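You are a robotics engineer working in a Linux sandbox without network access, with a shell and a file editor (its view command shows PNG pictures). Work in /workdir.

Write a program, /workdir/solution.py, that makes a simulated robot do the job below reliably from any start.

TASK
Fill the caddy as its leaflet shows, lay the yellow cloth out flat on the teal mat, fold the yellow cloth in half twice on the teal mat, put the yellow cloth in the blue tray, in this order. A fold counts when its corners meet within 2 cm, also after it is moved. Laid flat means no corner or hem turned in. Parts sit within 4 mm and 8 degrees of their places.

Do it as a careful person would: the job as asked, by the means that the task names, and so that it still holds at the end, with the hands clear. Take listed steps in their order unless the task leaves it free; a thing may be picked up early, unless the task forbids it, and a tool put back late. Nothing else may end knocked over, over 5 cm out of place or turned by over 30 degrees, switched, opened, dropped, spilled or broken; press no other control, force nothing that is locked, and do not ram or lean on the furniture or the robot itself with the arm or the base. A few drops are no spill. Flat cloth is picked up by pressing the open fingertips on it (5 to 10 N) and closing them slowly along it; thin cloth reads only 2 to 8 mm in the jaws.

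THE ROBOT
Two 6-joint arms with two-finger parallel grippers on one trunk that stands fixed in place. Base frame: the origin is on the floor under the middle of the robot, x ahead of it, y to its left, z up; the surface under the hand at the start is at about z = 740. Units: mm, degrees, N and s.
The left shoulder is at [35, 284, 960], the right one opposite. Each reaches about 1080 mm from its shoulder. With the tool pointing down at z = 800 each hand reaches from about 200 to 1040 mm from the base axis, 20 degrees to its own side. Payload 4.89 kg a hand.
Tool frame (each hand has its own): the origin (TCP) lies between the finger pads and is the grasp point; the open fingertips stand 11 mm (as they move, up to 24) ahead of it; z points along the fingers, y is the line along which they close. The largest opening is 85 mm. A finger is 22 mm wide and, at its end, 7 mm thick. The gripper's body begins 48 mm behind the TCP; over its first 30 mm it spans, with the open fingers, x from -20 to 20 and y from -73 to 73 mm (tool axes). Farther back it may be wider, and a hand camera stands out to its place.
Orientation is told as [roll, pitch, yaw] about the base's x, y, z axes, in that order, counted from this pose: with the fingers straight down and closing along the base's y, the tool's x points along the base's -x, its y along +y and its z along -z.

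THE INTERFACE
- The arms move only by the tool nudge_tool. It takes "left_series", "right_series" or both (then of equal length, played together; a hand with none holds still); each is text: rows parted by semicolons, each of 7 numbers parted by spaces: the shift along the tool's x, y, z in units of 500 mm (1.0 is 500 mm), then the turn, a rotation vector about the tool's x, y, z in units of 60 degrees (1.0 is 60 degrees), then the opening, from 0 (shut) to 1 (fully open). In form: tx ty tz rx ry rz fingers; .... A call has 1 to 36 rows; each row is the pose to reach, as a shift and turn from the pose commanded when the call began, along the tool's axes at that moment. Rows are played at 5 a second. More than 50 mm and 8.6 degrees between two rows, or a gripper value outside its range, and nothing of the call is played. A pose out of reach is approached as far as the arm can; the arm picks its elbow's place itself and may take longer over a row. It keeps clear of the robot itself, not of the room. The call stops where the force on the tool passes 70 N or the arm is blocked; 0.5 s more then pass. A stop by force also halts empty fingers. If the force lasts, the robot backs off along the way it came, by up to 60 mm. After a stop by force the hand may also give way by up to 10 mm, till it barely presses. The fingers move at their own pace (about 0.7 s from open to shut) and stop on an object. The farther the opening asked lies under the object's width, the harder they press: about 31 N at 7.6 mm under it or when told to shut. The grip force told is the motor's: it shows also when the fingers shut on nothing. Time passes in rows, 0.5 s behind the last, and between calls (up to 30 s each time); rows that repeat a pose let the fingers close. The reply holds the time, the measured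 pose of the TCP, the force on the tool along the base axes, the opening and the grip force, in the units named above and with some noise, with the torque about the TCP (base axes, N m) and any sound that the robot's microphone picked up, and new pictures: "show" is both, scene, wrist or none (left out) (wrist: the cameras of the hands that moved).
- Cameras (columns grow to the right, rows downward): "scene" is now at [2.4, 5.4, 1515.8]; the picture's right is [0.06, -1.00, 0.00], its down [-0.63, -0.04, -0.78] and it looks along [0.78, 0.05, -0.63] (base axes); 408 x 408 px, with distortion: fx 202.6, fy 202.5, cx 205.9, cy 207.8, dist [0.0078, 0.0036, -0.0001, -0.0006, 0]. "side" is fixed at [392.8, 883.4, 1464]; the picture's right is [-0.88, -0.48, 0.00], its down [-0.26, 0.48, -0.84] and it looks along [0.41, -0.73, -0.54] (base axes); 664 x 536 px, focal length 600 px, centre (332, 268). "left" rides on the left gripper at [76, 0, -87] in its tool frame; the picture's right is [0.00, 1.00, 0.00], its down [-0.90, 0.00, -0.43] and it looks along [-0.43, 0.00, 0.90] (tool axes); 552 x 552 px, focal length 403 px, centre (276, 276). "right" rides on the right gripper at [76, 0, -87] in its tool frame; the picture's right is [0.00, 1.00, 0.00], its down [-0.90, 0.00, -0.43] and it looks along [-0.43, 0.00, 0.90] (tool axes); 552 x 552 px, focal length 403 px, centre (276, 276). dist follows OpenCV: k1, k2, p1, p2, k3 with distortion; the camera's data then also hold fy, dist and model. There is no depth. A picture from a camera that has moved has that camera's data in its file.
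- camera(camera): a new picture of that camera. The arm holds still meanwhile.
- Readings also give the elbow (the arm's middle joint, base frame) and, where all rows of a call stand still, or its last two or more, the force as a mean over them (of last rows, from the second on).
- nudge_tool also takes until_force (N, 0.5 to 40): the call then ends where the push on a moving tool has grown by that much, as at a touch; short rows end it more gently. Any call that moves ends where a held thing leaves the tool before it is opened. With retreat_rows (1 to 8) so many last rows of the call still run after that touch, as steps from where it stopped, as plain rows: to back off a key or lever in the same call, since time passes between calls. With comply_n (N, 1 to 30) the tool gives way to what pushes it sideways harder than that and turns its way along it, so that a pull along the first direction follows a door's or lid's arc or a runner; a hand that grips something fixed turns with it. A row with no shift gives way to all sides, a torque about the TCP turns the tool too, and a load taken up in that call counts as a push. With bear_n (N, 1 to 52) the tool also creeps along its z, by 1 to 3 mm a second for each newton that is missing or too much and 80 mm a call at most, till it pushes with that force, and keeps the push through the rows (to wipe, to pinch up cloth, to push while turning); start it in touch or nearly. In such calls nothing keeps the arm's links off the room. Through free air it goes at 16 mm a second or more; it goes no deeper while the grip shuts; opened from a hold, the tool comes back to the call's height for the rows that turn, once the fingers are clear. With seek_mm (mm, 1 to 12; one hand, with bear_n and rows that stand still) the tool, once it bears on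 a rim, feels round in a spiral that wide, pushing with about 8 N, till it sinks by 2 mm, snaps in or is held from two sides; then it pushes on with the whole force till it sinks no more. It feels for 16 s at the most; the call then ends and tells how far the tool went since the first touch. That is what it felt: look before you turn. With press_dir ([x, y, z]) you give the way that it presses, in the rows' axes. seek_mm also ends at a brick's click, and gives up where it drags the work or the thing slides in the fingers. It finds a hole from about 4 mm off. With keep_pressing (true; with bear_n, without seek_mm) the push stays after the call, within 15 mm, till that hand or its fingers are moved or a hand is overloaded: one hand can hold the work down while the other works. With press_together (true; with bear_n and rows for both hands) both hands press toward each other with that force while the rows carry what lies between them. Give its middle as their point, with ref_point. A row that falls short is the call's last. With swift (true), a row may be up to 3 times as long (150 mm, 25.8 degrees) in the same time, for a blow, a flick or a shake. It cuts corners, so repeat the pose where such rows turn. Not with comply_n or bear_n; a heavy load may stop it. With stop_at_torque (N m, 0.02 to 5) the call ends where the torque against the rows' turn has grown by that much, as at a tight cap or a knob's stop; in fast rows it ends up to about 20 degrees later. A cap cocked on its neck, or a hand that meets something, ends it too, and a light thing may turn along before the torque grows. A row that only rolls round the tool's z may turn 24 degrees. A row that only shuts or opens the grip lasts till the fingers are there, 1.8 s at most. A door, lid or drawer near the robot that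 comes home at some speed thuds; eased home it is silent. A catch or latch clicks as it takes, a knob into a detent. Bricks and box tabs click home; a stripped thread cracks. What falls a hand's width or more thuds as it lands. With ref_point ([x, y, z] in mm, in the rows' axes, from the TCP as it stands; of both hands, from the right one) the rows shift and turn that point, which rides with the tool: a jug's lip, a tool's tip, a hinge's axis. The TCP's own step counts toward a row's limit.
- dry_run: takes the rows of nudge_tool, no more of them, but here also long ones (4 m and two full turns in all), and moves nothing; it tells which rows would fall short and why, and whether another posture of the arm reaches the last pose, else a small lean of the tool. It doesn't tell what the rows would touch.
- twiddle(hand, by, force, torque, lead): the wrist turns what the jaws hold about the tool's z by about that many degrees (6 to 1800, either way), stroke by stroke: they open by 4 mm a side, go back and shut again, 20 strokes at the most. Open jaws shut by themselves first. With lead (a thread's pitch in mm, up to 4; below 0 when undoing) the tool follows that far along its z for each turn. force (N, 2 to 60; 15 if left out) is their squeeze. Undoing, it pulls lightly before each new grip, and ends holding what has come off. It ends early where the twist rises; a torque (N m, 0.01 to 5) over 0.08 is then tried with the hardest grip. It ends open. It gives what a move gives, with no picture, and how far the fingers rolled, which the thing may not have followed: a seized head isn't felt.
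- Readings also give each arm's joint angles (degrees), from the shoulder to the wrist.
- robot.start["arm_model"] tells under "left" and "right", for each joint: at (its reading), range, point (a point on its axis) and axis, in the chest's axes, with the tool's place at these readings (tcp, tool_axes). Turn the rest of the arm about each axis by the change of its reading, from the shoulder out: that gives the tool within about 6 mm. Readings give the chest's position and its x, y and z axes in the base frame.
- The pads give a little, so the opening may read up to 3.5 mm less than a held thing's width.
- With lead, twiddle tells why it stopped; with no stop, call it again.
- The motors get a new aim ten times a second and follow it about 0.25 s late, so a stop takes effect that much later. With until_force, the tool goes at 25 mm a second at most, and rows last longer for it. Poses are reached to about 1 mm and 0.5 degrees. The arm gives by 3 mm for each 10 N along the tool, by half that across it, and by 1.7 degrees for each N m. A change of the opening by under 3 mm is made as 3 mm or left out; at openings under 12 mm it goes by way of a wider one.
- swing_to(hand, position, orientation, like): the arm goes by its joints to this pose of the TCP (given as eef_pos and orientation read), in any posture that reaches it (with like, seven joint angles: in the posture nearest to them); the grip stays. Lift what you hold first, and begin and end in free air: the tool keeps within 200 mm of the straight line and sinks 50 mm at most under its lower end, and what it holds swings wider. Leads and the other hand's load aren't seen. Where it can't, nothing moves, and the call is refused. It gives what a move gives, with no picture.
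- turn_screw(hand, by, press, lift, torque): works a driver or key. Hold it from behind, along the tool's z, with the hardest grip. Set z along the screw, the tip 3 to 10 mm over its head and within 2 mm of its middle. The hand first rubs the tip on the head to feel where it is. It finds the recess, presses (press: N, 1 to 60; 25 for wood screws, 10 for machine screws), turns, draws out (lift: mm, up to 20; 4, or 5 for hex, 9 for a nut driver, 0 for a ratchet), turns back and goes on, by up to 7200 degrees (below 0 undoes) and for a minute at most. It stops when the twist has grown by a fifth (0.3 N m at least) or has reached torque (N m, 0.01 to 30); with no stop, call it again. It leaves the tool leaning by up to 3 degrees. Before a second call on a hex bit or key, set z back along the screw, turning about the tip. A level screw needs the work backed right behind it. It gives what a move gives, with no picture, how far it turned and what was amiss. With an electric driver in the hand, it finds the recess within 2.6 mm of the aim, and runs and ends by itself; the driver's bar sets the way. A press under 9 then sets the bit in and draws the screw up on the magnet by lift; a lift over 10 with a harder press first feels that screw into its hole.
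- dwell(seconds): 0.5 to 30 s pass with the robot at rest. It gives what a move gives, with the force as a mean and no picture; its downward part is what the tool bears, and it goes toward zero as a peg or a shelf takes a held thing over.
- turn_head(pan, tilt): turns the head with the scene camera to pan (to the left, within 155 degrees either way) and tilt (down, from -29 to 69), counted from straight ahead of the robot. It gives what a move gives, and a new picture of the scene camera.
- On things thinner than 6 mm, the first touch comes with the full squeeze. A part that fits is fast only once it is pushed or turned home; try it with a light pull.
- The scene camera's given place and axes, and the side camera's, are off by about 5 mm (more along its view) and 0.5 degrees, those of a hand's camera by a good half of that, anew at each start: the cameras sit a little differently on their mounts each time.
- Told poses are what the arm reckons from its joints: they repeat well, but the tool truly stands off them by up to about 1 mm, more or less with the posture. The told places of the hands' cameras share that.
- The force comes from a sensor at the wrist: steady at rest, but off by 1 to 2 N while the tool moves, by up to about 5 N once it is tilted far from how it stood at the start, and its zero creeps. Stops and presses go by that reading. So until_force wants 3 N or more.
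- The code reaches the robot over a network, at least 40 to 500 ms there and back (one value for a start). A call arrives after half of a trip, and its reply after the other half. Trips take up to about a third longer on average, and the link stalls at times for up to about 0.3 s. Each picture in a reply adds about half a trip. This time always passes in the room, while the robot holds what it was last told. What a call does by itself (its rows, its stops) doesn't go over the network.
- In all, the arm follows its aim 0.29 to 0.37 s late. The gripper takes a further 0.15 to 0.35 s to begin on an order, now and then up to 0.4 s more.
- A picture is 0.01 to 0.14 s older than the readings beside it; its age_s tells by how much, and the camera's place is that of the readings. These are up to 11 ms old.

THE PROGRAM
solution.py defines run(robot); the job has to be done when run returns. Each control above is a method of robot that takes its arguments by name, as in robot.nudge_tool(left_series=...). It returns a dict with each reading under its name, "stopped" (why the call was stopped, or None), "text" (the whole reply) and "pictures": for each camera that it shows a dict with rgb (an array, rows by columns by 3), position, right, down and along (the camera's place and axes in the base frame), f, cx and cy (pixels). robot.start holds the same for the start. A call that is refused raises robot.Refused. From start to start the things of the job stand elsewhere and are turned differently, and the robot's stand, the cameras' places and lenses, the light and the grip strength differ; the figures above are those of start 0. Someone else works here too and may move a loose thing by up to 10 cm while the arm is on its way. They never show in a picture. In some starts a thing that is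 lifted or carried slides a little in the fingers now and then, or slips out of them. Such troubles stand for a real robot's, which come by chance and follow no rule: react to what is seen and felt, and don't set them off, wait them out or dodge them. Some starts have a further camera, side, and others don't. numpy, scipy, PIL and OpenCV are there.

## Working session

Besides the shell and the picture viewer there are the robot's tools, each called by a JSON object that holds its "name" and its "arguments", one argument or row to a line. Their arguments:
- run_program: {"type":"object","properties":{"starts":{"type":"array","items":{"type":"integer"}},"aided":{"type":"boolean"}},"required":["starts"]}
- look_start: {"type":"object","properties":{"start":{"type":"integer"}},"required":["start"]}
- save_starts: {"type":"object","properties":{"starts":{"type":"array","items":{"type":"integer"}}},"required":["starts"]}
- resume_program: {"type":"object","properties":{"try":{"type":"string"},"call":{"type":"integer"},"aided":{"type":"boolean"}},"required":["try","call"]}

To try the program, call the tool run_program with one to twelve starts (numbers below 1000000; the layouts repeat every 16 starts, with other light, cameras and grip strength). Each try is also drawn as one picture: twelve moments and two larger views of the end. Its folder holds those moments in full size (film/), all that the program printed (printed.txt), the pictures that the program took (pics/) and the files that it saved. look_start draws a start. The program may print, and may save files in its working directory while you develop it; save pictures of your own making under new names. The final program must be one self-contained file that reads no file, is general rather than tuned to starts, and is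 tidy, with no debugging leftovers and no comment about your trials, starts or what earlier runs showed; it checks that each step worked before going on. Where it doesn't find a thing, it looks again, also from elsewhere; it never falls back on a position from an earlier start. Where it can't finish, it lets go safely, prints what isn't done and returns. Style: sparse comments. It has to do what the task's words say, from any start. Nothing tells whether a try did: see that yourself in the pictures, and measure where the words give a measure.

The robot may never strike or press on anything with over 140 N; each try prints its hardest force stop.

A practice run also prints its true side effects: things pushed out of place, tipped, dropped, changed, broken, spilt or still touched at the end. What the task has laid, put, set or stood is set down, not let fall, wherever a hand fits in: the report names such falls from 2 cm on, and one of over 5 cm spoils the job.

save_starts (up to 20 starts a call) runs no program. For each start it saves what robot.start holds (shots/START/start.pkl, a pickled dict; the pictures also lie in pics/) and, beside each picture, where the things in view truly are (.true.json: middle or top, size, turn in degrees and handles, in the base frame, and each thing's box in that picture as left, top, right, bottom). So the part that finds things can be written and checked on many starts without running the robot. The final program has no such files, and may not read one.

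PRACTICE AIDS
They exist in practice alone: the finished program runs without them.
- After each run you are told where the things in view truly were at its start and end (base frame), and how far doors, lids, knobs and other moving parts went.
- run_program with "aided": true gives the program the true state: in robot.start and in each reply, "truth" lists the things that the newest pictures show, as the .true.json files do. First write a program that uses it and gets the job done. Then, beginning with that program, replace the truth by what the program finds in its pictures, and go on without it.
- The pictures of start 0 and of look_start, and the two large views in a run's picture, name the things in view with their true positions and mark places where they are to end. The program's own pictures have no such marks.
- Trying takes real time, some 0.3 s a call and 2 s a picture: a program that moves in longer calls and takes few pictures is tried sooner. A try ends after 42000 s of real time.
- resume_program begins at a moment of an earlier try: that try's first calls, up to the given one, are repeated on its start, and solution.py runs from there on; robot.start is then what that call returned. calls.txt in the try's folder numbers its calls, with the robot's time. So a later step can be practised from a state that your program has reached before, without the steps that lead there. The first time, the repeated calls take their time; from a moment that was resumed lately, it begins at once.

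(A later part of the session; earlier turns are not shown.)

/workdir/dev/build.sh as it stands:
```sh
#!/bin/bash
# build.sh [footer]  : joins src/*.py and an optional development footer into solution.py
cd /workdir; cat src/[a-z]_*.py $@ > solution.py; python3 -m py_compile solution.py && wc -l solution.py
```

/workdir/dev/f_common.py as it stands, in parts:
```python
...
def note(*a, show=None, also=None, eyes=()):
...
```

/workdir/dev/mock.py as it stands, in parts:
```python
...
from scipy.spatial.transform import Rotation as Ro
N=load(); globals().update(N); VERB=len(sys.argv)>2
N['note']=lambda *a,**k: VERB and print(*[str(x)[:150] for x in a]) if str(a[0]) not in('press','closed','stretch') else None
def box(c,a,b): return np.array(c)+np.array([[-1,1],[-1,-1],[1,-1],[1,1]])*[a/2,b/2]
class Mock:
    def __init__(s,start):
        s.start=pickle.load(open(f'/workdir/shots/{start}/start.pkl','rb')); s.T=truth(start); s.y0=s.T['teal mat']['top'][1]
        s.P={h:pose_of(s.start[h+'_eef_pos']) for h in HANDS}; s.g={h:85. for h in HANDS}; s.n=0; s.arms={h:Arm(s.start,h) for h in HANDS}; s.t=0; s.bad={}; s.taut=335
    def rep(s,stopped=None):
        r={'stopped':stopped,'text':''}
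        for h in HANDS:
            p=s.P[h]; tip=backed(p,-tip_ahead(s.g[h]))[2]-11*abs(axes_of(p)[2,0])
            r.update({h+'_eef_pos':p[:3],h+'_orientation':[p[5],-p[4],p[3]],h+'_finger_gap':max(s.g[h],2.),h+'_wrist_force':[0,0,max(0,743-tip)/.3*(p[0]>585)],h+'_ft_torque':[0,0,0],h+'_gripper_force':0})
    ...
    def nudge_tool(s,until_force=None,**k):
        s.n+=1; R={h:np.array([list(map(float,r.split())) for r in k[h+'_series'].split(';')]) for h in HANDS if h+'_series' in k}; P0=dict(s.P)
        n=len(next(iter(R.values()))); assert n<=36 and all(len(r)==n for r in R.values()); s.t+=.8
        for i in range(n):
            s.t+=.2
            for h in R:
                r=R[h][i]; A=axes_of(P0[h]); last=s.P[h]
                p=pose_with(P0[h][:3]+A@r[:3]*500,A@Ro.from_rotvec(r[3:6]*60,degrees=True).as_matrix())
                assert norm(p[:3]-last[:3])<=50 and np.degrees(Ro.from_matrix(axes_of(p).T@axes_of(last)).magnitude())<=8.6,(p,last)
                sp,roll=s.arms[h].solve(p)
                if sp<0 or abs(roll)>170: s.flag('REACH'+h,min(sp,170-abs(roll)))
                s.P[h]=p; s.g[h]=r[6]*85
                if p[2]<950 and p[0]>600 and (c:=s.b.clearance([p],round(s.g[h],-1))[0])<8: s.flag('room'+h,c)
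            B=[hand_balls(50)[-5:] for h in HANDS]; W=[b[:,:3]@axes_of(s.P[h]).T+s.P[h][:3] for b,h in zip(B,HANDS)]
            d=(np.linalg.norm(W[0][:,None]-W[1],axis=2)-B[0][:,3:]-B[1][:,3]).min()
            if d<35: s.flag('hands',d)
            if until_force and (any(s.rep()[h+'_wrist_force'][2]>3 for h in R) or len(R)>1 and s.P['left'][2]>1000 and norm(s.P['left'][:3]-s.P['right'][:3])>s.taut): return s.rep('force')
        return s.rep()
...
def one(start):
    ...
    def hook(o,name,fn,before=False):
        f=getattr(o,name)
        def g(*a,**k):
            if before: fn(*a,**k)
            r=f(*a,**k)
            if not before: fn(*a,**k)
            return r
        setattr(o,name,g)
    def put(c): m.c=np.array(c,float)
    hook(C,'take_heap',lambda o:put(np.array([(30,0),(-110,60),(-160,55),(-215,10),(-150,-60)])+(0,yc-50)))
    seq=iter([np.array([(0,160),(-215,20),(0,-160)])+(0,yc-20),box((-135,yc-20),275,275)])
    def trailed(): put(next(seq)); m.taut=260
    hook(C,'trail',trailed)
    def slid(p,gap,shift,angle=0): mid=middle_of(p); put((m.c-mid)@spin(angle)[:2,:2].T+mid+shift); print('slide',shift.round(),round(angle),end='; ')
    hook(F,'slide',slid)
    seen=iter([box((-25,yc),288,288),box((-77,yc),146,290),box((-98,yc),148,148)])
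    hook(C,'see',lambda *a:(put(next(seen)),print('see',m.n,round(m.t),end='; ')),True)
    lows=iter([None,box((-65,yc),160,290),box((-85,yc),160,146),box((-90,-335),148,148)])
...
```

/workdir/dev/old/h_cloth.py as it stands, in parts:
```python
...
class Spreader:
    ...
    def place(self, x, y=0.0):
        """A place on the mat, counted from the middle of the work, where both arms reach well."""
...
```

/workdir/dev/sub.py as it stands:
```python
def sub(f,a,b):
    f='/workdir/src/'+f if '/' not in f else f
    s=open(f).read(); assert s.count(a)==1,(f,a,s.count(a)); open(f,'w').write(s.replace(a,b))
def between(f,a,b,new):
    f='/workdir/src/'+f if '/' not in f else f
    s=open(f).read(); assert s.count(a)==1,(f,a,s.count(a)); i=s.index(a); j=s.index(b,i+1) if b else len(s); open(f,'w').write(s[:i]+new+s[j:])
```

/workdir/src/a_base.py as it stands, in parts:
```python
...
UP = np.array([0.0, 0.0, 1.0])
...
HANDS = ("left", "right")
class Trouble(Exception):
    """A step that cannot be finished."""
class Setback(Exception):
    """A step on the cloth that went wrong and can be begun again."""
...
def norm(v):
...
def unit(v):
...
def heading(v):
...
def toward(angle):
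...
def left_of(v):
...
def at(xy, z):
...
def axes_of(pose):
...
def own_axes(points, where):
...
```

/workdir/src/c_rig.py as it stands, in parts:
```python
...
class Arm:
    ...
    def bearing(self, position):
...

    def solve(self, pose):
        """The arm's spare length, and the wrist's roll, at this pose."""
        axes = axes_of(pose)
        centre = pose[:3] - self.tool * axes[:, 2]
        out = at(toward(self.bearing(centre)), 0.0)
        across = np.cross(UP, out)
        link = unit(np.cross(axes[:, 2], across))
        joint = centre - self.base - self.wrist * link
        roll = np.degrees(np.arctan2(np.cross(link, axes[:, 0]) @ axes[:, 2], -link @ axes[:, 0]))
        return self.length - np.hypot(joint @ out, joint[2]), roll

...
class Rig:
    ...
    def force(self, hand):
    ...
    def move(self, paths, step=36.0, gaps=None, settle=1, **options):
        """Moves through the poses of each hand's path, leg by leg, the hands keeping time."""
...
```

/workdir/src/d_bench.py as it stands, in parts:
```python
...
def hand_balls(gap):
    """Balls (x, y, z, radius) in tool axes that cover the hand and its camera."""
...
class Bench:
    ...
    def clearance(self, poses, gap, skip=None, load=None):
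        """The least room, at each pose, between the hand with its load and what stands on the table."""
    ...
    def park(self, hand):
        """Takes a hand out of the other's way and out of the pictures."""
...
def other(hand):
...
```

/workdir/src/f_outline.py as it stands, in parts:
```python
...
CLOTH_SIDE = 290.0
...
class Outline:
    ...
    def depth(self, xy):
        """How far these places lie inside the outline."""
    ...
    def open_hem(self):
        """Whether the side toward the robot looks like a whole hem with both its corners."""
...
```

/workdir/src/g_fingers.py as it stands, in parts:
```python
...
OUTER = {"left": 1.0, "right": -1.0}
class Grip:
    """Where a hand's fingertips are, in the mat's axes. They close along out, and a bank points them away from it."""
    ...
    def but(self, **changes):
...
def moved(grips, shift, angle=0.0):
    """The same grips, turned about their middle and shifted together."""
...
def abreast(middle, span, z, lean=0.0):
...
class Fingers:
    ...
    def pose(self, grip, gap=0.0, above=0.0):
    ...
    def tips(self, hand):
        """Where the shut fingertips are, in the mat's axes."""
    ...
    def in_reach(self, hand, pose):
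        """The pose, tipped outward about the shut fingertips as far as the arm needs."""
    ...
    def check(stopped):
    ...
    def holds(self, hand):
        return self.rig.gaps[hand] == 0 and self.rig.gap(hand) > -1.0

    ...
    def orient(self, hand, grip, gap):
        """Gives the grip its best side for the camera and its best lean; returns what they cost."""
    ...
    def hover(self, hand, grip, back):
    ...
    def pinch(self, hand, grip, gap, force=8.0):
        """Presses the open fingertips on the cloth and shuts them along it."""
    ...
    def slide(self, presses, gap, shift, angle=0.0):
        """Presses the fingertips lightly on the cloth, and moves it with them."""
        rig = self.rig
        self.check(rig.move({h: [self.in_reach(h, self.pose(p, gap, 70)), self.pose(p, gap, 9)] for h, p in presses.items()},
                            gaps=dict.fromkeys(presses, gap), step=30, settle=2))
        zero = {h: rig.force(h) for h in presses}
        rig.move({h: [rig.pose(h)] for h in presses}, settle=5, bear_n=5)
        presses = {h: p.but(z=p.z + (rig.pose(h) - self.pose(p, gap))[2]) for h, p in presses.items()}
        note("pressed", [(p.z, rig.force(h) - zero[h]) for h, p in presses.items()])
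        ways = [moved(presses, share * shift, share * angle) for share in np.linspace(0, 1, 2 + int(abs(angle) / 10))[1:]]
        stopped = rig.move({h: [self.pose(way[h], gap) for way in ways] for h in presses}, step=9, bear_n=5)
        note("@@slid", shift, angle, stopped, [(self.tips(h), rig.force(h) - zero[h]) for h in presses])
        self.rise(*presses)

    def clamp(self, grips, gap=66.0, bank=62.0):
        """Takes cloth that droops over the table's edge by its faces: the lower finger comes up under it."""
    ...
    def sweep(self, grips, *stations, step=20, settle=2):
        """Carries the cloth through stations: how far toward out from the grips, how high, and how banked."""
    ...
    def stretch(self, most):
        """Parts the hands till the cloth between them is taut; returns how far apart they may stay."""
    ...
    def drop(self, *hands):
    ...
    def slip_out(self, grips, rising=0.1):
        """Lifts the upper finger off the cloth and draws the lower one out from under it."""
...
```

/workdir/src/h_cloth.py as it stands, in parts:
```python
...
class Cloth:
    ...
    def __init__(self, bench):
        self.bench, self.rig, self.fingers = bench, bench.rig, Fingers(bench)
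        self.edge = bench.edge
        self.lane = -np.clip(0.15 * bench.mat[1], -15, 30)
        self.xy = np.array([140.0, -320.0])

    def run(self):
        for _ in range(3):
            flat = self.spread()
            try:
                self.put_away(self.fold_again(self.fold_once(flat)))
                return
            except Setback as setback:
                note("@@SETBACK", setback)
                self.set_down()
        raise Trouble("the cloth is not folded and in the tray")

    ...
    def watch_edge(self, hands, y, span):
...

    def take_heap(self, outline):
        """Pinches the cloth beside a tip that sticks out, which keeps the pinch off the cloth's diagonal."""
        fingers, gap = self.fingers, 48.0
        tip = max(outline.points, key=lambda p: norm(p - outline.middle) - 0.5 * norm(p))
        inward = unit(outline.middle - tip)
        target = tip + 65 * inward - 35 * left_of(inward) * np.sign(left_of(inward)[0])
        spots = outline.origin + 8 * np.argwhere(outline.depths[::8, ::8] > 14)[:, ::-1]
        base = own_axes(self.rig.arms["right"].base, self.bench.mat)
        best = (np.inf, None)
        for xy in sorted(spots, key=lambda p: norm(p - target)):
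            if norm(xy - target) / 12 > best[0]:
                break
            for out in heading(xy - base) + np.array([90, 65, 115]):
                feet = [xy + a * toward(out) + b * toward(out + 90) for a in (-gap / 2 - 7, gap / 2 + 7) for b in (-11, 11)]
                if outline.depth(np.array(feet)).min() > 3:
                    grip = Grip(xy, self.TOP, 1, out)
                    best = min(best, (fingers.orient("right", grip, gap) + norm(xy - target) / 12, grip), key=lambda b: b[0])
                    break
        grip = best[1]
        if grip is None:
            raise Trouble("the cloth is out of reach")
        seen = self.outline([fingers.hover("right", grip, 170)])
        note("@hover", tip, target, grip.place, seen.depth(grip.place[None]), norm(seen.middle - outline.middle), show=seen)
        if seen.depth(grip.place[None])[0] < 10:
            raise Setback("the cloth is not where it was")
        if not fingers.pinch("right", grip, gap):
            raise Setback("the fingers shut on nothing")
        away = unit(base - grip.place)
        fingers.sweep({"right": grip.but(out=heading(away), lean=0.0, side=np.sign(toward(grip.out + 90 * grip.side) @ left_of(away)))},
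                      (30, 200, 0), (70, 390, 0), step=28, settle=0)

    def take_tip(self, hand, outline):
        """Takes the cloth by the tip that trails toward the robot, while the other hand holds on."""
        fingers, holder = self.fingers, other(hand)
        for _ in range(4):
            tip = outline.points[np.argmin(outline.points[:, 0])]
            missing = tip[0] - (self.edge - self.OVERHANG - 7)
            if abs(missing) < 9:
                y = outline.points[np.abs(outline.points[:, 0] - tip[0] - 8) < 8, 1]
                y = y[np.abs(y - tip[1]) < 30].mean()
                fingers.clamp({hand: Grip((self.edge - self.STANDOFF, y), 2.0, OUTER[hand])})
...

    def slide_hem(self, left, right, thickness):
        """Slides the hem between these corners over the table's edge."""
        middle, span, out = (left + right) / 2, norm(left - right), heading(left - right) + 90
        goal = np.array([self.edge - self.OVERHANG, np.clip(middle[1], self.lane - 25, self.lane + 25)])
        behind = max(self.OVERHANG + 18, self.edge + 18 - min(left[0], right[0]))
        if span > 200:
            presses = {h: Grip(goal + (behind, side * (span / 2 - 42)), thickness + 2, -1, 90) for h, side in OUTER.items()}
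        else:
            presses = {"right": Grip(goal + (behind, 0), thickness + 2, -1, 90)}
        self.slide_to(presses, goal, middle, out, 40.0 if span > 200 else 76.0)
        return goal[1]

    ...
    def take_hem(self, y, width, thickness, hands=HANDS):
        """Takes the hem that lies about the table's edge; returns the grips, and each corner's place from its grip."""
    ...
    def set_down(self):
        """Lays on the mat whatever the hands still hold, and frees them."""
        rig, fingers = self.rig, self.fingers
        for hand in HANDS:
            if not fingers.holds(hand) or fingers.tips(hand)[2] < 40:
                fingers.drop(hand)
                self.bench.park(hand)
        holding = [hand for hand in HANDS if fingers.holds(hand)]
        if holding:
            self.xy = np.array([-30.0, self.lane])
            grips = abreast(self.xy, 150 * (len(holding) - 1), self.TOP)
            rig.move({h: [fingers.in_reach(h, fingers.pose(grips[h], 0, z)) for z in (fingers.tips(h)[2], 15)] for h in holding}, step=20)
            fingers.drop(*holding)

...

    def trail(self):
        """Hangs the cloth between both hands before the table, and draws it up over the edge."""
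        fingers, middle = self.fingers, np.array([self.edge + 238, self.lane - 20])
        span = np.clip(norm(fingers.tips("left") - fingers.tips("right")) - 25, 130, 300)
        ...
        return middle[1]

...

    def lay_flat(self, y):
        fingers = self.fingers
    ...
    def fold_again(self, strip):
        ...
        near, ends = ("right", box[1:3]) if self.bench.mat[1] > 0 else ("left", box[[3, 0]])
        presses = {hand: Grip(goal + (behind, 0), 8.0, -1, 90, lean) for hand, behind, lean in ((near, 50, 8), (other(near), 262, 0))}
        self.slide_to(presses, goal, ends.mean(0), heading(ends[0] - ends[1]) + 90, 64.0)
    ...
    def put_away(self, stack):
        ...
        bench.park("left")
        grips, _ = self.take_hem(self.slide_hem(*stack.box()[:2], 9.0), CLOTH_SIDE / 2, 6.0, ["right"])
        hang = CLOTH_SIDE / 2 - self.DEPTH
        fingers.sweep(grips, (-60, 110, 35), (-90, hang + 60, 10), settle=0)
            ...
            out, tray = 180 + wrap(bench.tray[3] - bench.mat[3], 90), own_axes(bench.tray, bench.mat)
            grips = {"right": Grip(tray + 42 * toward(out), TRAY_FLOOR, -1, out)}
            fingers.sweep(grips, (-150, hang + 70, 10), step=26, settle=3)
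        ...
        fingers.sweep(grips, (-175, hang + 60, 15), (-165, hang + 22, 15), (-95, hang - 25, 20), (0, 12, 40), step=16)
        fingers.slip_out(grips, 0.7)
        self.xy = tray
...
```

```bash
cd /workdir; PYTHONPATH=dev python3 - <<'EOF'
from sub import *
between('h_cloth.py','    def take_heap(self','    def slide_hem(self','''    def take_heap(self, outline):
        """Pinches the cloth near a tip that sticks out, and a little off the cloth's diagonal."""
        fingers = self.fingers
        gap = min(40.0 + 10 * self.misses, 70)
        tip = max(outline.points, key=lambda p: norm(p - outline.middle) - 0.5 * norm(p))
        near = outline.points[np.abs(np.linalg.norm(outline.points - tip, axis=1) - 50) < 3]
        inward = unit(near.mean(0) - tip)
        target = tip + (gap / 2 + 21) * inward - 14 * left_of(inward) * np.sign(left_of(inward)[0])
        spots = outline.origin + 4 * np.argwhere(outline.depths[::4, ::4] > 9)[:, ::-1]
        base = own_axes(self.rig.arms["right"].base, self.bench.mat)
        best = (np.inf, None)
        for xy in sorted(spots, key=lambda p: norm(p - target)):
            if norm(xy - target) / 4 > best[0]:
                break
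            for out in heading(xy - base) + np.array([90, 70, 110, 50, 130]):
                if outline.depth(np.array([xy + a * (gap / 2 + 3) * toward(out) for a in (-1, 1)])).min() > 5:
                    grip = Grip(xy, self.TOP, 1, out)
                    best = min(best, (fingers.orient("right", grip, gap) + norm(xy - target) / 4, grip), key=lambda b: b[0])
        grip = best[1]
        if grip is None:
            raise Trouble("the cloth is out of reach")
        seen = self.outline([fingers.hover("right", grip, 170)])
        note("@hover", tip, target, grip.place, seen.depth(grip.place[None]), norm(seen.middle - outline.middle), show=seen)
        if np.linalg.norm(seen.points - tip, axis=1).min() > 18 or seen.depth(grip.place[None])[0] < 4:
            raise Setback("the cloth is not where it was")
        if not fingers.pinch("right", grip, gap):
            self.misses += 1
            raise Setback("the fingers shut on nothing")
        away = unit(base - grip.place)
        fingers.sweep({"right": grip.but(out=heading(away), lean=0.0, side=np.sign(toward(grip.out + 90 * grip.side) @ left_of(away)))},
                      (30, 200, 0), (70, 410, 0), step=28, settle=0)

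    def take_tip(self, hand, outline):
        """Takes the cloth by the tip that trails toward the robot. The other hand holds on, if there is room for it."""
        fingers, holder, slid = self.fingers, other(hand), False
        for _ in range(8):
            tip = outline.points[np.argmin(outline.points[:, 0])]
            missing = tip[0] - (self.edge - self.OVERHANG - 4)
            if slid and missing < 11:
                y = outline.points[np.abs(outline.points[:, 0] - tip[0] - 6) < 6, 1]
                fingers.clamp({hand: Grip((self.edge - self.STANDOFF, y[np.abs(y - tip[1]) < 25].mean()), 2.0, OUTER[hand])})
                return
            row = np.c_[np.full(121, max(tip[0] + 46, self.edge + 16)), tip[1] + np.arange(-60, 61)]
            press = row[np.argmax(np.minimum(outline.depth(row), 18) - np.abs(row[:, 1] - tip[1]) / 10)]
            held, step, slid = fingers.tips(holder), missing if missing > 16 or slid else -50.0, False
            if fingers.holds(holder):
                step = step / np.ceil(abs(step) / 80)
                grips = {holder: Grip(held, self.TOP, OUTER[holder], lean=10.0)}
                if norm(held[:2] - (step, 0) - press) < 165:
                    fingers.sweep(grips, (-20, self.lowest(moved(grips, (20, 0))), 0))
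                    self.set_down()
                    step = 0
                else:
                    fingers.sweep(grips, (step, held[2] - self.TOP, -15), settle=0)
                    step = max(step, 0)
            if step:
                fingers.slide({hand: Grip(press, self.TOP, -1, 90, lean=22.0)}, 12.0, np.array([-step, 0]))
                slid = step > 0
            outline = self.outline(self.watch_edge([hand], tip[1], 0).values())
            note("@tip", outline.points[:, 0].min() - self.edge, show=outline)
        raise Setback("the cloth does not slide")

''')
between('h_cloth.py','    def trail(self','    def lay_flat(self','''    def lowest(self, grips):
        """How low the hands may go here."""
        return next((z for z in range(15, 150, 15)
                     if self.bench.clearance([self.fingers.pose(g, 50, z) for g in grips.values()], 50).min() > 15), 150)

    def trail(self, hands):
        """Hangs the cloth from these hands before the table, and draws it up over the edge; returns its y."""
        fingers, front = self.fingers, np.array([self.edge - 55, self.lane - 15])
        if len(hands) == 1:
            hand, side = hands[0], OUTER[hands[0]]
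            fingers.sweep({hand: Grip(front, self.TOP, side)}, (0, 410, 0), step=28)
            fingers.sweep({hand: Grip(front, self.TOP, side)}, (0, 220, 0), (-100, 120, 0), step=28, settle=0)
            fingers.sweep({hand: Grip(front + (370, side * 125), self.TOP, side, lean=10.0)}, (0, 90, -10))
            return front[1] + side * 35
        span = np.clip(norm(fingers.tips("left") - fingers.tips("right")) - 25, 170, 300)
        fingers.sweep(abreast(front, span, self.TOP, 25), (-120, 170, 15), (0, 320, 0), step=26)
        span = fingers.stretch(410)
        fingers.sweep(abreast(front, span, self.TOP, 25), (0, 305, 0), (-10, 190, 0), step=24, settle=0)
        grips = abreast(front + (370 if span < 305 else 300, 0), span, self.TOP, 10)
        height = self.lowest(grips)
        fingers.sweep(grips, (130, max(80, height), -5), (0, height, -5), step=18)
        return front[1]

    def open_out(self, outline):
        """The lowest tip of a hanging cloth is a corner; hung by that and one more spot, it is a neighbouring corner."""
        fingers, hands = self.fingers, ["right"]
        self.take_heap(outline)
        for _ in range(7):
            y = self.trail(hands)
            if len(hands) > 1:
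                fingers.drop(hands.pop(0))
            free = other(hands[0])
            outline = self.outline(self.watch_edge([free], y, 60).values())
            note("@trailed", round(outline.share, 2), outline.points[:, 0].min() - self.edge, outline.open_hem(), show=outline)
            if outline.open_hem():
                break
            self.take_tip(free, outline)
            hands = [hand for hand in hands if fingers.holds(hand)] + [free]
        self.set_down()
        return y

''')
sub('h_cloth.py','''        self.xy = np.array([140.0, -320.0])
''','''        self.xy = np.array([140.0, -320.0])
        self.misses = 0
''')
sub('h_cloth.py','''            if not fingers.holds(hand) or fingers.tips(hand)[2] < 40:
                fingers.drop(hand)
                self.bench.park(hand)
''','''            if not fingers.holds(hand) or fingers.tips(hand)[2] < 85:
                if rig.gaps[hand] == 0:
                    fingers.drop(hand)
                self.bench.park(hand)
''')
sub('h_cloth.py','''                    self.set_down()
                    step = 0''','''                    fingers.drop(holder)
                    self.bench.park(holder)
                    step = 0''')
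sub('h_cloth.py','side * (span / 2 - 42)), thickness + 2, -1, 90)','side * (span / 2 - 42)), self.TOP, -1, 90)')
sub('h_cloth.py','Grip(goal + (behind, 0), thickness + 2, -1, 90)','Grip(goal + (behind, 0), self.TOP, -1, 90)')
sub('h_cloth.py','Grip(goal + (behind, 0), 8.0, -1, 90, lean)','Grip(goal + (behind, 0), self.TOP, -1, 90, lean)')
sub('h_cloth.py','''        grips, _ = self.take_hem(self.slide_hem(*stack.box()[:2], 9.0), CLOTH_SIDE / 2, 6.0, ["right"])
''','''        fingers.slide({"right": Grip(stack.box().mean(0), self.TOP, -1, 0)}, 76.0, np.zeros(2), 180)
        grips, _ = self.take_hem(stack.middle[1], CLOTH_SIDE / 2, 6.0, ["right"])
''')
sub('h_cloth.py','tray + 42 * toward(out)','tray + 60 * toward(out)')
sub('h_cloth.py','fingers.slip_out(grips, 0.7)','fingers.slip_out(grips, 0.9)')
sub('g_fingers.py','self.rig.gap(hand) > -1.0','self.rig.gap(hand) > 1.0')
between('g_fingers.py','        self.check(rig.move({h: [self.in_reach(h, self.pose(p, gap, 70))','        presses = {h: p.but','''        self.check(rig.move({h: [self.in_reach(h, self.pose(p, gap, 70)), self.pose(p, gap, 25)] for h, p in presses.items()},
                            gaps=dict.fromkeys(presses, gap), step=30, settle=1))
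        zero = {h: rig.force(h) for h in presses}
        rig.move({h: [self.pose(p, gap, 6)] for h, p in presses.items()}, step=8, settle=0)
        rig.move({h: [rig.pose(h)] for h in presses}, settle=5, bear_n=5)
''')
sub('g_fingers.py','for h in presses}, step=9, bear_n=5)','for h in presses}, step=10, bear_n=5)')
sub('c_rig.py','''    def solve(self, pose):
        """The arm's spare length, and the wrist's roll, at this pose."""''','''    def solve(self, pose):
        """The arm's spare length, and the wrist's roll, at this pose."""''')
s=open('dev/mock.py').read()
i=s.index("            B=[hand_balls(50)[-5:]"); j=s.index("            if d<35")
s=s[:i]+'''            W=[balls(s.arms[h],s.P[h]) for h in HANDS]
            d=(np.linalg.norm(W[0][:,None,:3]-W[1][:,:3],axis=2)-W[0][:,3:]-W[1][:,3]).min()
'''+s[j:]
s=s.replace("class Mock:",'''def balls(arm,pose):
    A=axes_of(pose); b=hand_balls(50)[-5:]; c=pose[:3]-arm.tool*A[:,2]; out=at(toward(arm.bearing(c)),0); ac=np.cross(UP,out); link=unit(np.cross(A[:,2],ac))
    w2=c-arm.wrist*link; w1=w2-arm.offset*ac*.95; inn=unit(w2-w1); v=w1-arm.base; r,z=v@out,v[2]; d=min(np.hypot(r,z),816)
    a=np.arctan2(z,r)+np.arccos(np.clip((425**2+d*d-392**2)/(2*425*d),-1,1)); el=arm.base+425*(np.cos(a)*out+np.sin(a)*UP)
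    P=[c-15*A[:,2],c+35*A[:,2],w2-15*link,w2+35*link,w1-15*inn,w1+45*inn]+[w1+t*(el-w1) for t in(.2,.4,.6,.8,1)]
    return np.vstack([np.c_[b[:,:3]@A.T+pose[:3],b[:,3]],np.c_[P,np.full(len(P),46)]])
class Mock:''')
i=s.index("    hook(C,'take_heap'"); j=s.index("    def slid(")
s=s[:i]+'''    kite=lambda L,sd:np.array([(30,0),(-110,60),(-160,55),(-215,10),(-150,-60)])*(L/245,1)+(45-30*L/245,yc-15+sd*35)+(0,0)
    seq=iter(([kite(150,-1),kite(300,1)] if len(sys.argv)>3 else [kite(265,-1)])+[np.array([(5,160),(-205,20),(5,-160)])+(0,yc-15),box((-65,yc-15),275,275)])
    def trailed(hands): put(next(seq)); m.taut=335 if len(hands)==1 else 275
    hook(C,'trail',trailed)
'''+s[j:]
s=s.replace("VERB=len(sys.argv)>2","VERB=sys.argv[2:3]==['v']")
s=s.replace("def slid(p,gap,shift,angle=0)","def slid(p,gap,shift,angle=0)")
open('dev/mock.py','w').write(s)
EOF
dev/build.sh; python3 dev/mock.py 0,6,11; python3 dev/mock.py 4,12,11 q short
```

```text
1807 solution.py
slide [-48.   0.] 0; slide [-64.   0.] 0; slide [-60.   0.] 0; see 81 220; slide [-95.   0.] 0; see 102 272; slide [-30.  12.] 90; see 124 332; slide [0. 0.] 180; slide [-87.   0.] 0; 
start 0 0.0 ok 153 421 5
    hands y_flat:251/take_hem:188/slide_hem:160/slide_to:167/slide:127 28
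    hands lay_flat:251/take_hem:172/watch_edge:75/watch:70 28
    hands fold_once:315/fold:282/take_hem:172/watch_edge:75/watch:70 32
    roomright put_away:340/sweep:162 7
    roomright put_away:341/slip_out:191 6
slide [-48.   0.] 0; slide [-64.   0.] 0; slide [-60.   0.] 0; see 80 221; slide [-95.   0.] 0; see 101 273; slide [-30. -12.] -90; see 123 333; slide [0. 0.] 180; slide [-87.  -0.] 0; 
start 6 200.0 ok 152 423 5
    hands y_flat:251/take_hem:188/slide_hem:160/slide_to:167/slide:127 28
    hands lay_flat:251/take_hem:172/watch_edge:75/watch:70 28
    hands fold_once:315/fold:282/take_hem:172/watch_edge:75/watch:70 32
    roomright put_away:340/sweep:162 7
    roomright put_away:341/slip_out:191 6
slide [-48.   0.] 0; slide [-64.   0.] 0; slide [-60.   0.] 0; see 81 222; slide [-95.   0.] 0; see 102 275; slide [-30.  12.] 90; see 124 334; slide [0. 0.] 180; slide [-87.  -0.] 0; 
start 11 -200.0 ok 153 424 5
    hands y_flat:251/take_hem:188/slide_hem:160/slide_to:167/slide:127 28
    hands lay_flat:251/take_hem:172/watch_edge:75/watch:70 28
    hands fold_once:315/fold:282/take_hem:172/watch_edge:75/watch:70 32
    roomleft fold_again:324/fold:301/sweep:162 6
    roomright put_away:340/sweep:162 7
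    roomright put_away:341/slip_out:191 6
slide [-163.    0.] 0; Traceback (most recent call last):
  File "/workdir/src/h_cloth.py", line 244, in open_out
    self.take_tip(free, outline)
    ~~~~~~~~~~~~~^^^^^^^^^^^^^^^
  File "/workdir/src/h_cloth.py", line 149, in take_tip
    raise Setback("the cloth does not slide")
Setback: the cloth does not slide
```

```bash
cd /workdir && ls && wc -l src/*.py dev/*.py && cat dev/build.sh && cat dev/f_all.py && cat dev/f_common.py
```

```text
__pycache__
dev
out
pics
runs
shots
solution.py
src
start0
   133 src/a_base.py
   309 src/b_view.py
   115 src/c_rig.py
   214 src/d_bench.py
   370 src/e_caddy.py
   108 src/f_outline.py
   192 src/g_fingers.py
   359 src/h_cloth.py
     7 src/i_run.py
    18 dev/cl.py
    16 dev/f_all.py
    83 dev/f_common.py
    35 dev/f_data.py
    10 dev/f_fill.py
   167 dev/f_prim.py
    10 dev/f_x.py
   105 dev/f_y.py
    31 dev/hovers.py
    38 dev/meas.py
    14 dev/meas2.py
    34 dev/meas3.py
    87 dev/mock.py
    10 dev/odd.py
    10 dev/osheet.py
    17 dev/reach.py
     9 dev/sh.py
     9 dev/show.py
     6 dev/sub.py
    23 dev/t_det.py
    28 dev/t_held.py
    17 dev/t_held2.py
    10 dev/t_held3.py
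    15 dev/t_held4.py
    10 dev/t_held5.py
    10 dev/tab.py
    29 dev/util.py
  2658 total
#!/bin/bash
# build.sh [footer]  : joins src/*.py and an optional development footer into solution.py
cd /workdir; cat src/[a-z]_*.py $@ > solution.py; python3 -m py_compile solution.py && wc -l solution.py
def run(robot):
    _STATE["cap"] = CAP
    try:
        bench = Bench(Spy(robot))
        views = bench.survey()
        note(bench.rig.mounts, bench.mat, bench.caddy, bench.tray, bench.edge)
        Filler(bench).run(views)
        save_state(bench); note("FILLED")
        Cloth(bench).run()
        bench.park("right")
        note("DONE")
    except Late:
        note("LATE")
    except Exception:
        note(_tb.format_exc()); print(_tb.format_exc()[-200:])
CAP = 2700

# ---- development only
import json as _json, traceback as _tb, time as _time, pickle as _pk, re as _re
_LOG = open("log.txt", "w")
_STATE = {"n": 0, "truth": None, "clock": 0, "robot": None, "side": False}
_T0 = _time.time()
np.set_printoptions(suppress=True, linewidth=400, precision=1)
def true(name):
    return next((t for t in _STATE["truth"] or [] if t["name"] == name), None)
def cloth_truth():
    t = true("yellow cloth")
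    if not t: return "?"
    c = np.array(t["own_corners"]); d = lambda i, j: round(norm(c[i] - c[j])); m = _STATE.get("mat", np.zeros(6))
    own = np.c_[own_axes(c, m), c[:, 2] - m[2]].round().astype(int)
    return "T " + " ".join(",".join(map(str, p)) for p in own) + f" o={t['lies_open']} d={d(0, 1)},{d(1, 2)},{d(2, 3)},{d(3, 0)},{d(0, 2)},{d(1, 3)}"
class Late(BaseException): pass
def _draw(show, name):
    m = show.middle; g = np.arange(-230, 230.); mat = _STATE["mat"]
    m = np.clip(m, show.origin + 250, show.origin + 410)
    X, Y = np.meshgrid(m[0] - g, m[1] - g, indexing="ij")
    v = show._views[-1]; im = v.sample(v.rgb, v.project(placed(np.dstack([X, Y, np.full(X.shape, 3.)]), mat))).clip(0, 255).astype(np.uint8)
    px = lambda p: (int(m[1] - p[1] + 230), int(m[0] - p[0] + 230))
    for p, c in zip(show.points[::3], show.cut[::3]): cv2.circle(im, px(p), 0, (255, 0, 255) if c else (0, 0, 0))
    for c in show.corners: cv2.circle(im, px(c.tip), 7, (255, 0, 0), 1); cv2.putText(im, f"{c.merit:.1f}", px(c.tip + (0, -9)), 0, .5, (255, 0, 0), 1)
    t = true("yellow cloth")
    for k, c in enumerate(t["own_corners"] if t else []):
        c = own_axes(c, mat); cv2.drawMarker(im, px(c), (0, 0, 255), cv2.MARKER_CROSS, 8); cv2.putText(im, str(k), px(c + (0, 18)), 0, .5, (0, 0, 255), 1)
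    cv2.imwrite(name, im[..., ::-1], [cv2.IMWRITE_JPEG_QUALITY, 90])
def note(*a, show=None, also=None, eyes=()):
    tag = str(a[0]); extra = ""; n = _STATE["n"]
    if tag.startswith("@@") and _STATE["aided"]:
        for cam in list(eyes) or ["side" if _STATE["side"] else "scene"]:
            rgb = _STATE["robot"].camera(camera=cam)["pictures"][cam]["rgb"]
            cv2.imwrite(f"p_{n:04d}_{cam}.jpg", np.asarray(rgb)[..., ::-1], [cv2.IMWRITE_JPEG_QUALITY, 92])
        extra = cloth_truth()
    elif tag.startswith("@") and not tag.startswith("@@"): extra = cloth_truth()
    line = " ".join(map(str, a))
    if "Traceback" not in line: line = line.replace("\n", " ")
    line = _re.sub(r"np\.float\d+|array|np\.int\d+", "", line); line = _re.sub(r"(\d\.\d\d)\d+", r"\1", line); line = _re.sub(r"(\d)\.(?=[\] ,])", r"\1", line); line = _re.sub(r" +", " ", line).replace("([", "[").replace("])", "]").replace("[ ", "[")
    print(f"[{n} {_STATE['clock']:.0f}s {_time.time()-_T0:.0f}r]", line, "|", extra, file=_LOG, flush=True)
    if show is not None and show.found: _draw(show, f"o_{n:04d}.jpg")
    if also is not None and also.found: _draw(also, f"o_{n:04d}b.jpg")
    if _time.time() - _T0 > _STATE.get("cap", 1e9) or tag in _STATE.get("until", ()):
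        _STATE["cap"] = 1e9; _STATE["until"] = (); raise Late()
_init = Outline.__init__
def _keep(self, bench, views, *a):
    self._views = list(views); _init(self, bench, self._views, *a)
Outline.__init__ = _keep
class Spy:
    def __init__(s, r):
        s._r = r; s.start = r.start; s.Refused = r.Refused; s._t = open("truth.jsonl", "w")
        _STATE.update(truth=r.start.get("truth"), robot=s, side="side" in r.start["pictures"], aided="truth" in r.start)
    def __getattr__(s, name):
        def call(**k):
            r = getattr(s._r, name)(**k); _STATE["n"] += 1
            _STATE["clock"] = r.get("clock", _STATE["clock"])
            rec = {"n": _STATE["n"], "name": name, "opts": {a: b for a, b in k.items() if "series" not in a}, "stopped": r.get("stopped")}
            rec.update({a: b for a, b in r.items() if a.startswith(HANDS) and "joint" not in a and "elbow" not in a})
            if r.get("pictures"):
                rec["cam"] = {c: np.array(p["position"]).tolist() for c, p in r["pictures"].items()}
                if r.get("truth"): _STATE["truth"] = rec["truth"] = r["truth"]
            rec["say"] = [l for l in r.get("text", "").split("\n") if not l.startswith(("left_", "right_", "chest", "head", "clock", "left joints", "right joints", "taken"))]
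            print(_json.dumps(rec, default=float), file=s._t, flush=True)
            return r
        return call
def save_state(bench):
    first = bench.rig.robot.start; _STATE['mat'] = bench.mat
    _pk.dump({"start": {k: first[k] for k in ("arm_model", "chest position")}, "gains": bench.rig.gains, "mounts": bench.rig.mounts, "side": _STATE["side"],
              **{k: getattr(bench, k) for k in ("table", "mat", "caddy", "block", "tray", "edge")}}, open("state.pkl", "wb"))
def resumed(robot, folder, gaps=None):
    """A bench as it stood after the caddy was filled in that run."""
    s = _pk.load(open(f"/workdir/runs/{folder}/state.pkl", "rb"))
    robot.start.setdefault("pictures", {})
    spy = Spy(robot); spy.start = {**robot.start, **s["start"], "pictures": {}}
    bench = Bench(spy); _STATE.update(side=s["side"], aided=True)
    for k in ("table", "mat", "caddy", "block", "tray", "edge"): setattr(bench, k, s[k])
    bench.rig.gains, bench.rig.mounts = s["gains"], s["mounts"]
    for p in bench.parts:
        w = placed(p.seat, bench.caddy); p.where, p.seated = stand(w, w[2], bench.caddy[3]), True
    for h in HANDS:
        if bench.rig.gap(h) < 13: bench.rig.gaps[h] = 0.0
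    save_state(bench)
    return bench
```

```bash
cd /workdir && cat src/g_fingers.py src/i_run.py
```

```text
# ---------------------------------------------------------------- handling cloth

OUTER = {"left": 1.0, "right": -1.0}


class Grip:
    """Where a hand's fingertips are, in the mat's axes. They close along out, and a bank points them away from it."""

    def __init__(self, place, z, side, out=180.0, lean=0.0, bank=0.0):
        self.place, self.z, self.side, self.out = np.array(place[:2], float), z, side, out
        self.lean, self.bank = lean, bank

    def but(self, **changes):
        changed = copy.copy(self)
        vars(changed).update(changes)
        return changed


def middle_of(grips):
    return np.mean([grip.place for grip in grips.values()], 0)


def moved(grips, shift, angle=0.0):
    """The same grips, turned about their middle and shifted together."""
    middle = middle_of(grips)
    return {hand: grip.but(place=middle + shift + spin(angle)[:2, :2] @ (grip.place - middle), out=grip.out + angle)
            for hand, grip in grips.items()}


def abreast(middle, span, z, lean=0.0):
    return {hand: Grip(middle + np.array([0.0, side * span / 2]), z, side, lean=lean) for hand, side in OUTER.items()}


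class Fingers:
    """The ways in which the hands take, slide, carry and let go of cloth."""

    GIVE = 0.3

    def __init__(self, bench):
        self.bench, self.rig = bench, bench.rig

    def pose(self, grip, gap=0.0, above=0.0):
        out = self.bench.mat[3] + grip.out
        yaw = out + 90 * grip.side
        axes = turn(at(toward(out + 90), 0), grip.bank) @ axes_of(pose_of((0, 0, 0), yaw, grip.lean))
        tips = self.bench.on_mat(*grip.place, grip.z + above + 11 * abs(axes[2, 0]))
        pose = pose_with(tips - tip_ahead(gap) * axes[:, 2], axes)
        pose[3] = yaw + wrap(pose[3] - yaw)
        return pose

    def tips(self, hand):
        """Where the shut fingertips are, in the mat's axes."""
        tips = backed(self.rig.pose(hand), -tip_ahead(0))[:3]
        return at(own_axes(tips, self.bench.mat), tips[2] - self.bench.table)

    def in_reach(self, hand, pose):
        """The pose, tipped outward about the shut fingertips as far as the arm needs."""
        arm, tips = self.rig.arms[hand], backed(pose, -tip_ahead(0))[:3]
        for tilt in range(0, 63, 3):
            axes = turn(at(toward(arm.bearing(tips) - 90), 0), tilt) @ axes_of(pose)
            tipped = backed(pose_with(tips, axes), tip_ahead(0))
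            if arm.solve(tipped)[0] >= 12 or axes[2, 2] > -0.55:
                break
        return tipped

    @staticmethod
    def check(stopped):
        if stopped:
            raise Setback(stopped)

    def holds(self, hand):
        return self.rig.gaps[hand] == 0 and self.rig.gap(hand) > 1.0

    def rise(self, *hands, by=70.0):
        self.rig.move({h: [self.in_reach(h, shifted(self.rig.pose(h), z * UP)) for z in (15, by)] for h in hands},
                      step=22, settle=0)

    # -- a pinch from above

    def orient(self, hand, grip, gap):
        """Gives the grip its best side for the camera and its best lean; returns what they cost."""
        arm, best = self.rig.arms[hand], (np.inf, grip.side, 0.0)
        for lean in (0, 8, -8, 16, -16, 24, -24, 31, -31, 37, -37):
            for side in (1, -1) if abs(lean) / 7 < best[0] else ():
                poses = [self.pose(grip.but(side=side, lean=lean), *how) for how in ((gap, 0), (0, 25))]
                if arm.reaches(*poses, spare=9):
                    room = self.bench.clearance(poses[:1], gap)[0]
                    cost = abs(lean) / 7 + abs(arm.solve(poses[0])[1]) / 120 + max(0, 24 - room) / 3
                    if room > 6 and cost < best[0]:
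                        best = (cost, side, lean)
        cost, grip.side, grip.lean = best
        return cost

    def hover(self, hand, grip, back):
        pose = backed(self.pose(grip, WIDE), back)
        while self.rig.arms[hand].solve(pose)[0] < 12:
            pose = self.bench.drawn_in(hand, pose, 8)
        self.check(self.bench.travel(hand, pose, WIDE, settle=2))
        return self.rig.view(hand)

    def pinch(self, hand, grip, gap, force=8.0):
        """Presses the open fingertips on the cloth and shuts them along it."""
        rig = self.rig
        self.check(rig.go(hand, self.in_reach(hand, self.pose(grip, gap, 60)), self.pose(grip, gap, 22), gap=gap, step=18, settle=3))
        zero = rig.force(hand)[2]
        rig.go(hand, self.pose(grip, gap, -8), step=5, until_force=3)
        for _ in range(4):
            push = rig.force(hand)[2] - zero
            note("press", round(push, 1), self.tips(hand))
            if abs(push - force) < 0.25 * force:
                break
            rig.go(hand, shifted(rig.pose(hand), -(self.GIVE * (force - push) + 1.3 * (push < 2)) * UP), settle=2)
        here, gaps = rig.pose(hand), np.linspace(gap, 0, int(gap / 4.4) + 2)
        rig.play({hand: [(backed(here, tip_ahead(a) - tip_ahead(gap)), b) for a, b in zip(gaps, gaps[1:])]
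                  + [(backed(here, tip_ahead(0) - tip_ahead(gap)), 0.0)] * 3})
        self.rise(hand, by=30)
        note("@@pinched", grip.place, grip.out, grip.lean, rig.gap(hand))
        return rig.gap(hand) > 1.1

    # -- at the table's edge

    def slide(self, presses, gap, shift, angle=0.0):
        """Presses the fingertips lightly on the cloth, and moves it with them."""
        rig = self.rig
        self.check(rig.move({h: [self.in_reach(h, self.pose(p, gap, 70)), self.pose(p, gap, 25)] for h, p in presses.items()},
                            gaps=dict.fromkeys(presses, gap), step=30, settle=1))
        zero = {h: rig.force(h) for h in presses}
        rig.move({h: [self.pose(p, gap, 6)] for h, p in presses.items()}, step=8, settle=0)
        rig.move({h: [rig.pose(h)] for h in presses}, settle=5, bear_n=5)
        presses = {h: p.but(z=p.z + (rig.pose(h) - self.pose(p, gap))[2]) for h, p in presses.items()}
        note("pressed", [(p.z, rig.force(h) - zero[h]) for h, p in presses.items()])
        ways = [moved(presses, share * shift, share * angle) for share in np.linspace(0, 1, 2 + int(abs(angle) / 10))[1:]]
        stopped = rig.move({h: [self.pose(way[h], gap) for way in ways] for h in presses}, step=10, bear_n=5)
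        note("@@slid", shift, angle, stopped, [(self.tips(h), rig.force(h) - zero[h]) for h in presses])
        self.rise(*presses)

    def clamp(self, grips, gap=66.0, bank=62.0):
        """Takes cloth that droops over the table's edge by its faces: the lower finger comes up under it."""
        rig = self.rig

        def poses(*stations):
            return {hand: [self.pose(grip.but(place=grip.place + (g / 2 * toward(bank)[0] - out, 0), bank=bank), g,
                                     g / 2 * toward(bank)[1] + above) for out, above, g in stations]
                    for hand, grip in grips.items()}

        self.check(rig.move(poses((45, 40, gap), (45, -42, gap)), gaps=dict.fromkeys(grips, gap)))
        self.check(rig.move(poses((0, -42, gap)), step=8, until_force=8))
        note("@@under", [g.place for g in grips.values()], eyes=grips)
        self.check(rig.move(poses((0, -17, gap), (8, 0, gap)), step=7, settle=0))
        note("@@scooped", eyes=grips)
        gaps = np.r_[np.linspace(gap, 0, 4)[1:], 0]
        rig.play({hand: list(zip(way, gaps)) for hand, way in poses(*[(8, 0, g) for g in gaps]).items()})
        note("@@clamped", [rig.gap(h) for h in grips], eyes=grips)
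        self.sweep(grips, (8, 10, bank), (-8, 45, 55), settle=0)

    # -- in the air

    def sweep(self, grips, *stations, step=20, settle=2):
        """Carries the cloth through stations: how far toward out from the grips, how high, and how banked."""
        self.check(self.rig.move({
            hand: [self.in_reach(hand, self.pose(grip.but(place=grip.place + along * toward(grip.out), bank=bank), 0, above))
                   for along, above, bank in stations] for hand, grip in grips.items()}, step=step, settle=settle))
        note("@@swept" if settle else "swept", stations[-1], [(self.rig.gap(h), self.tips(h).round()) for h in grips])
        if not all(map(self.holds, grips)):
            raise Setback("the cloth has slipped from the fingers")

    def stretch(self, most):
        """Parts the hands till the cloth between them is taut; returns how far apart they may stay."""
        rig = self.rig
        span = norm(self.tips("left") - self.tips("right"))
        apart = at(toward(self.bench.mat[3] + 90), 0) * max(most - span, 0) / 2
        stopped = rig.move({h: [shifted(rig.pose(h), side * apart)] for h, side in OUTER.items()}, step=3, until_force=3)
        note("stretch", span, norm(self.tips("left") - self.tips("right")), stopped, rig.force("left"), rig.force("right"))
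        return norm(self.tips("left") - self.tips("right")) - (10 if stopped else 4)

    def drop(self, *hands):
        self.rig.grip(dict.fromkeys(hands, 50.0), rows=1)
        self.rise(*hands)

    def slip_out(self, grips, rising=0.1):
        """Lifts the upper finger off the cloth and draws the lower one out from under it."""
        rig, rows = self.rig, {}
        for hand, grip in grips.items():
            gap, here = rig.gap(hand) + 16, rig.pose(hand)
            closing = axes_of(here)[:, 1]
            here = shifted(here, 8 * closing * np.sign(closing[2]))
            out = at(toward(self.bench.mat[3] + grip.out), rising)
            rows[hand] = [(shifted(here, far * out), gap) for far in (0, 0, 0, 0, 5, 10, 16, 23, 30, 38)]
        rig.play(rows)
        self.rise(*grips)


def run(robot):
    bench = Bench(robot)
    Filler(bench).run(bench.survey())
    Cloth(bench).run()
    bench.park("right")
```

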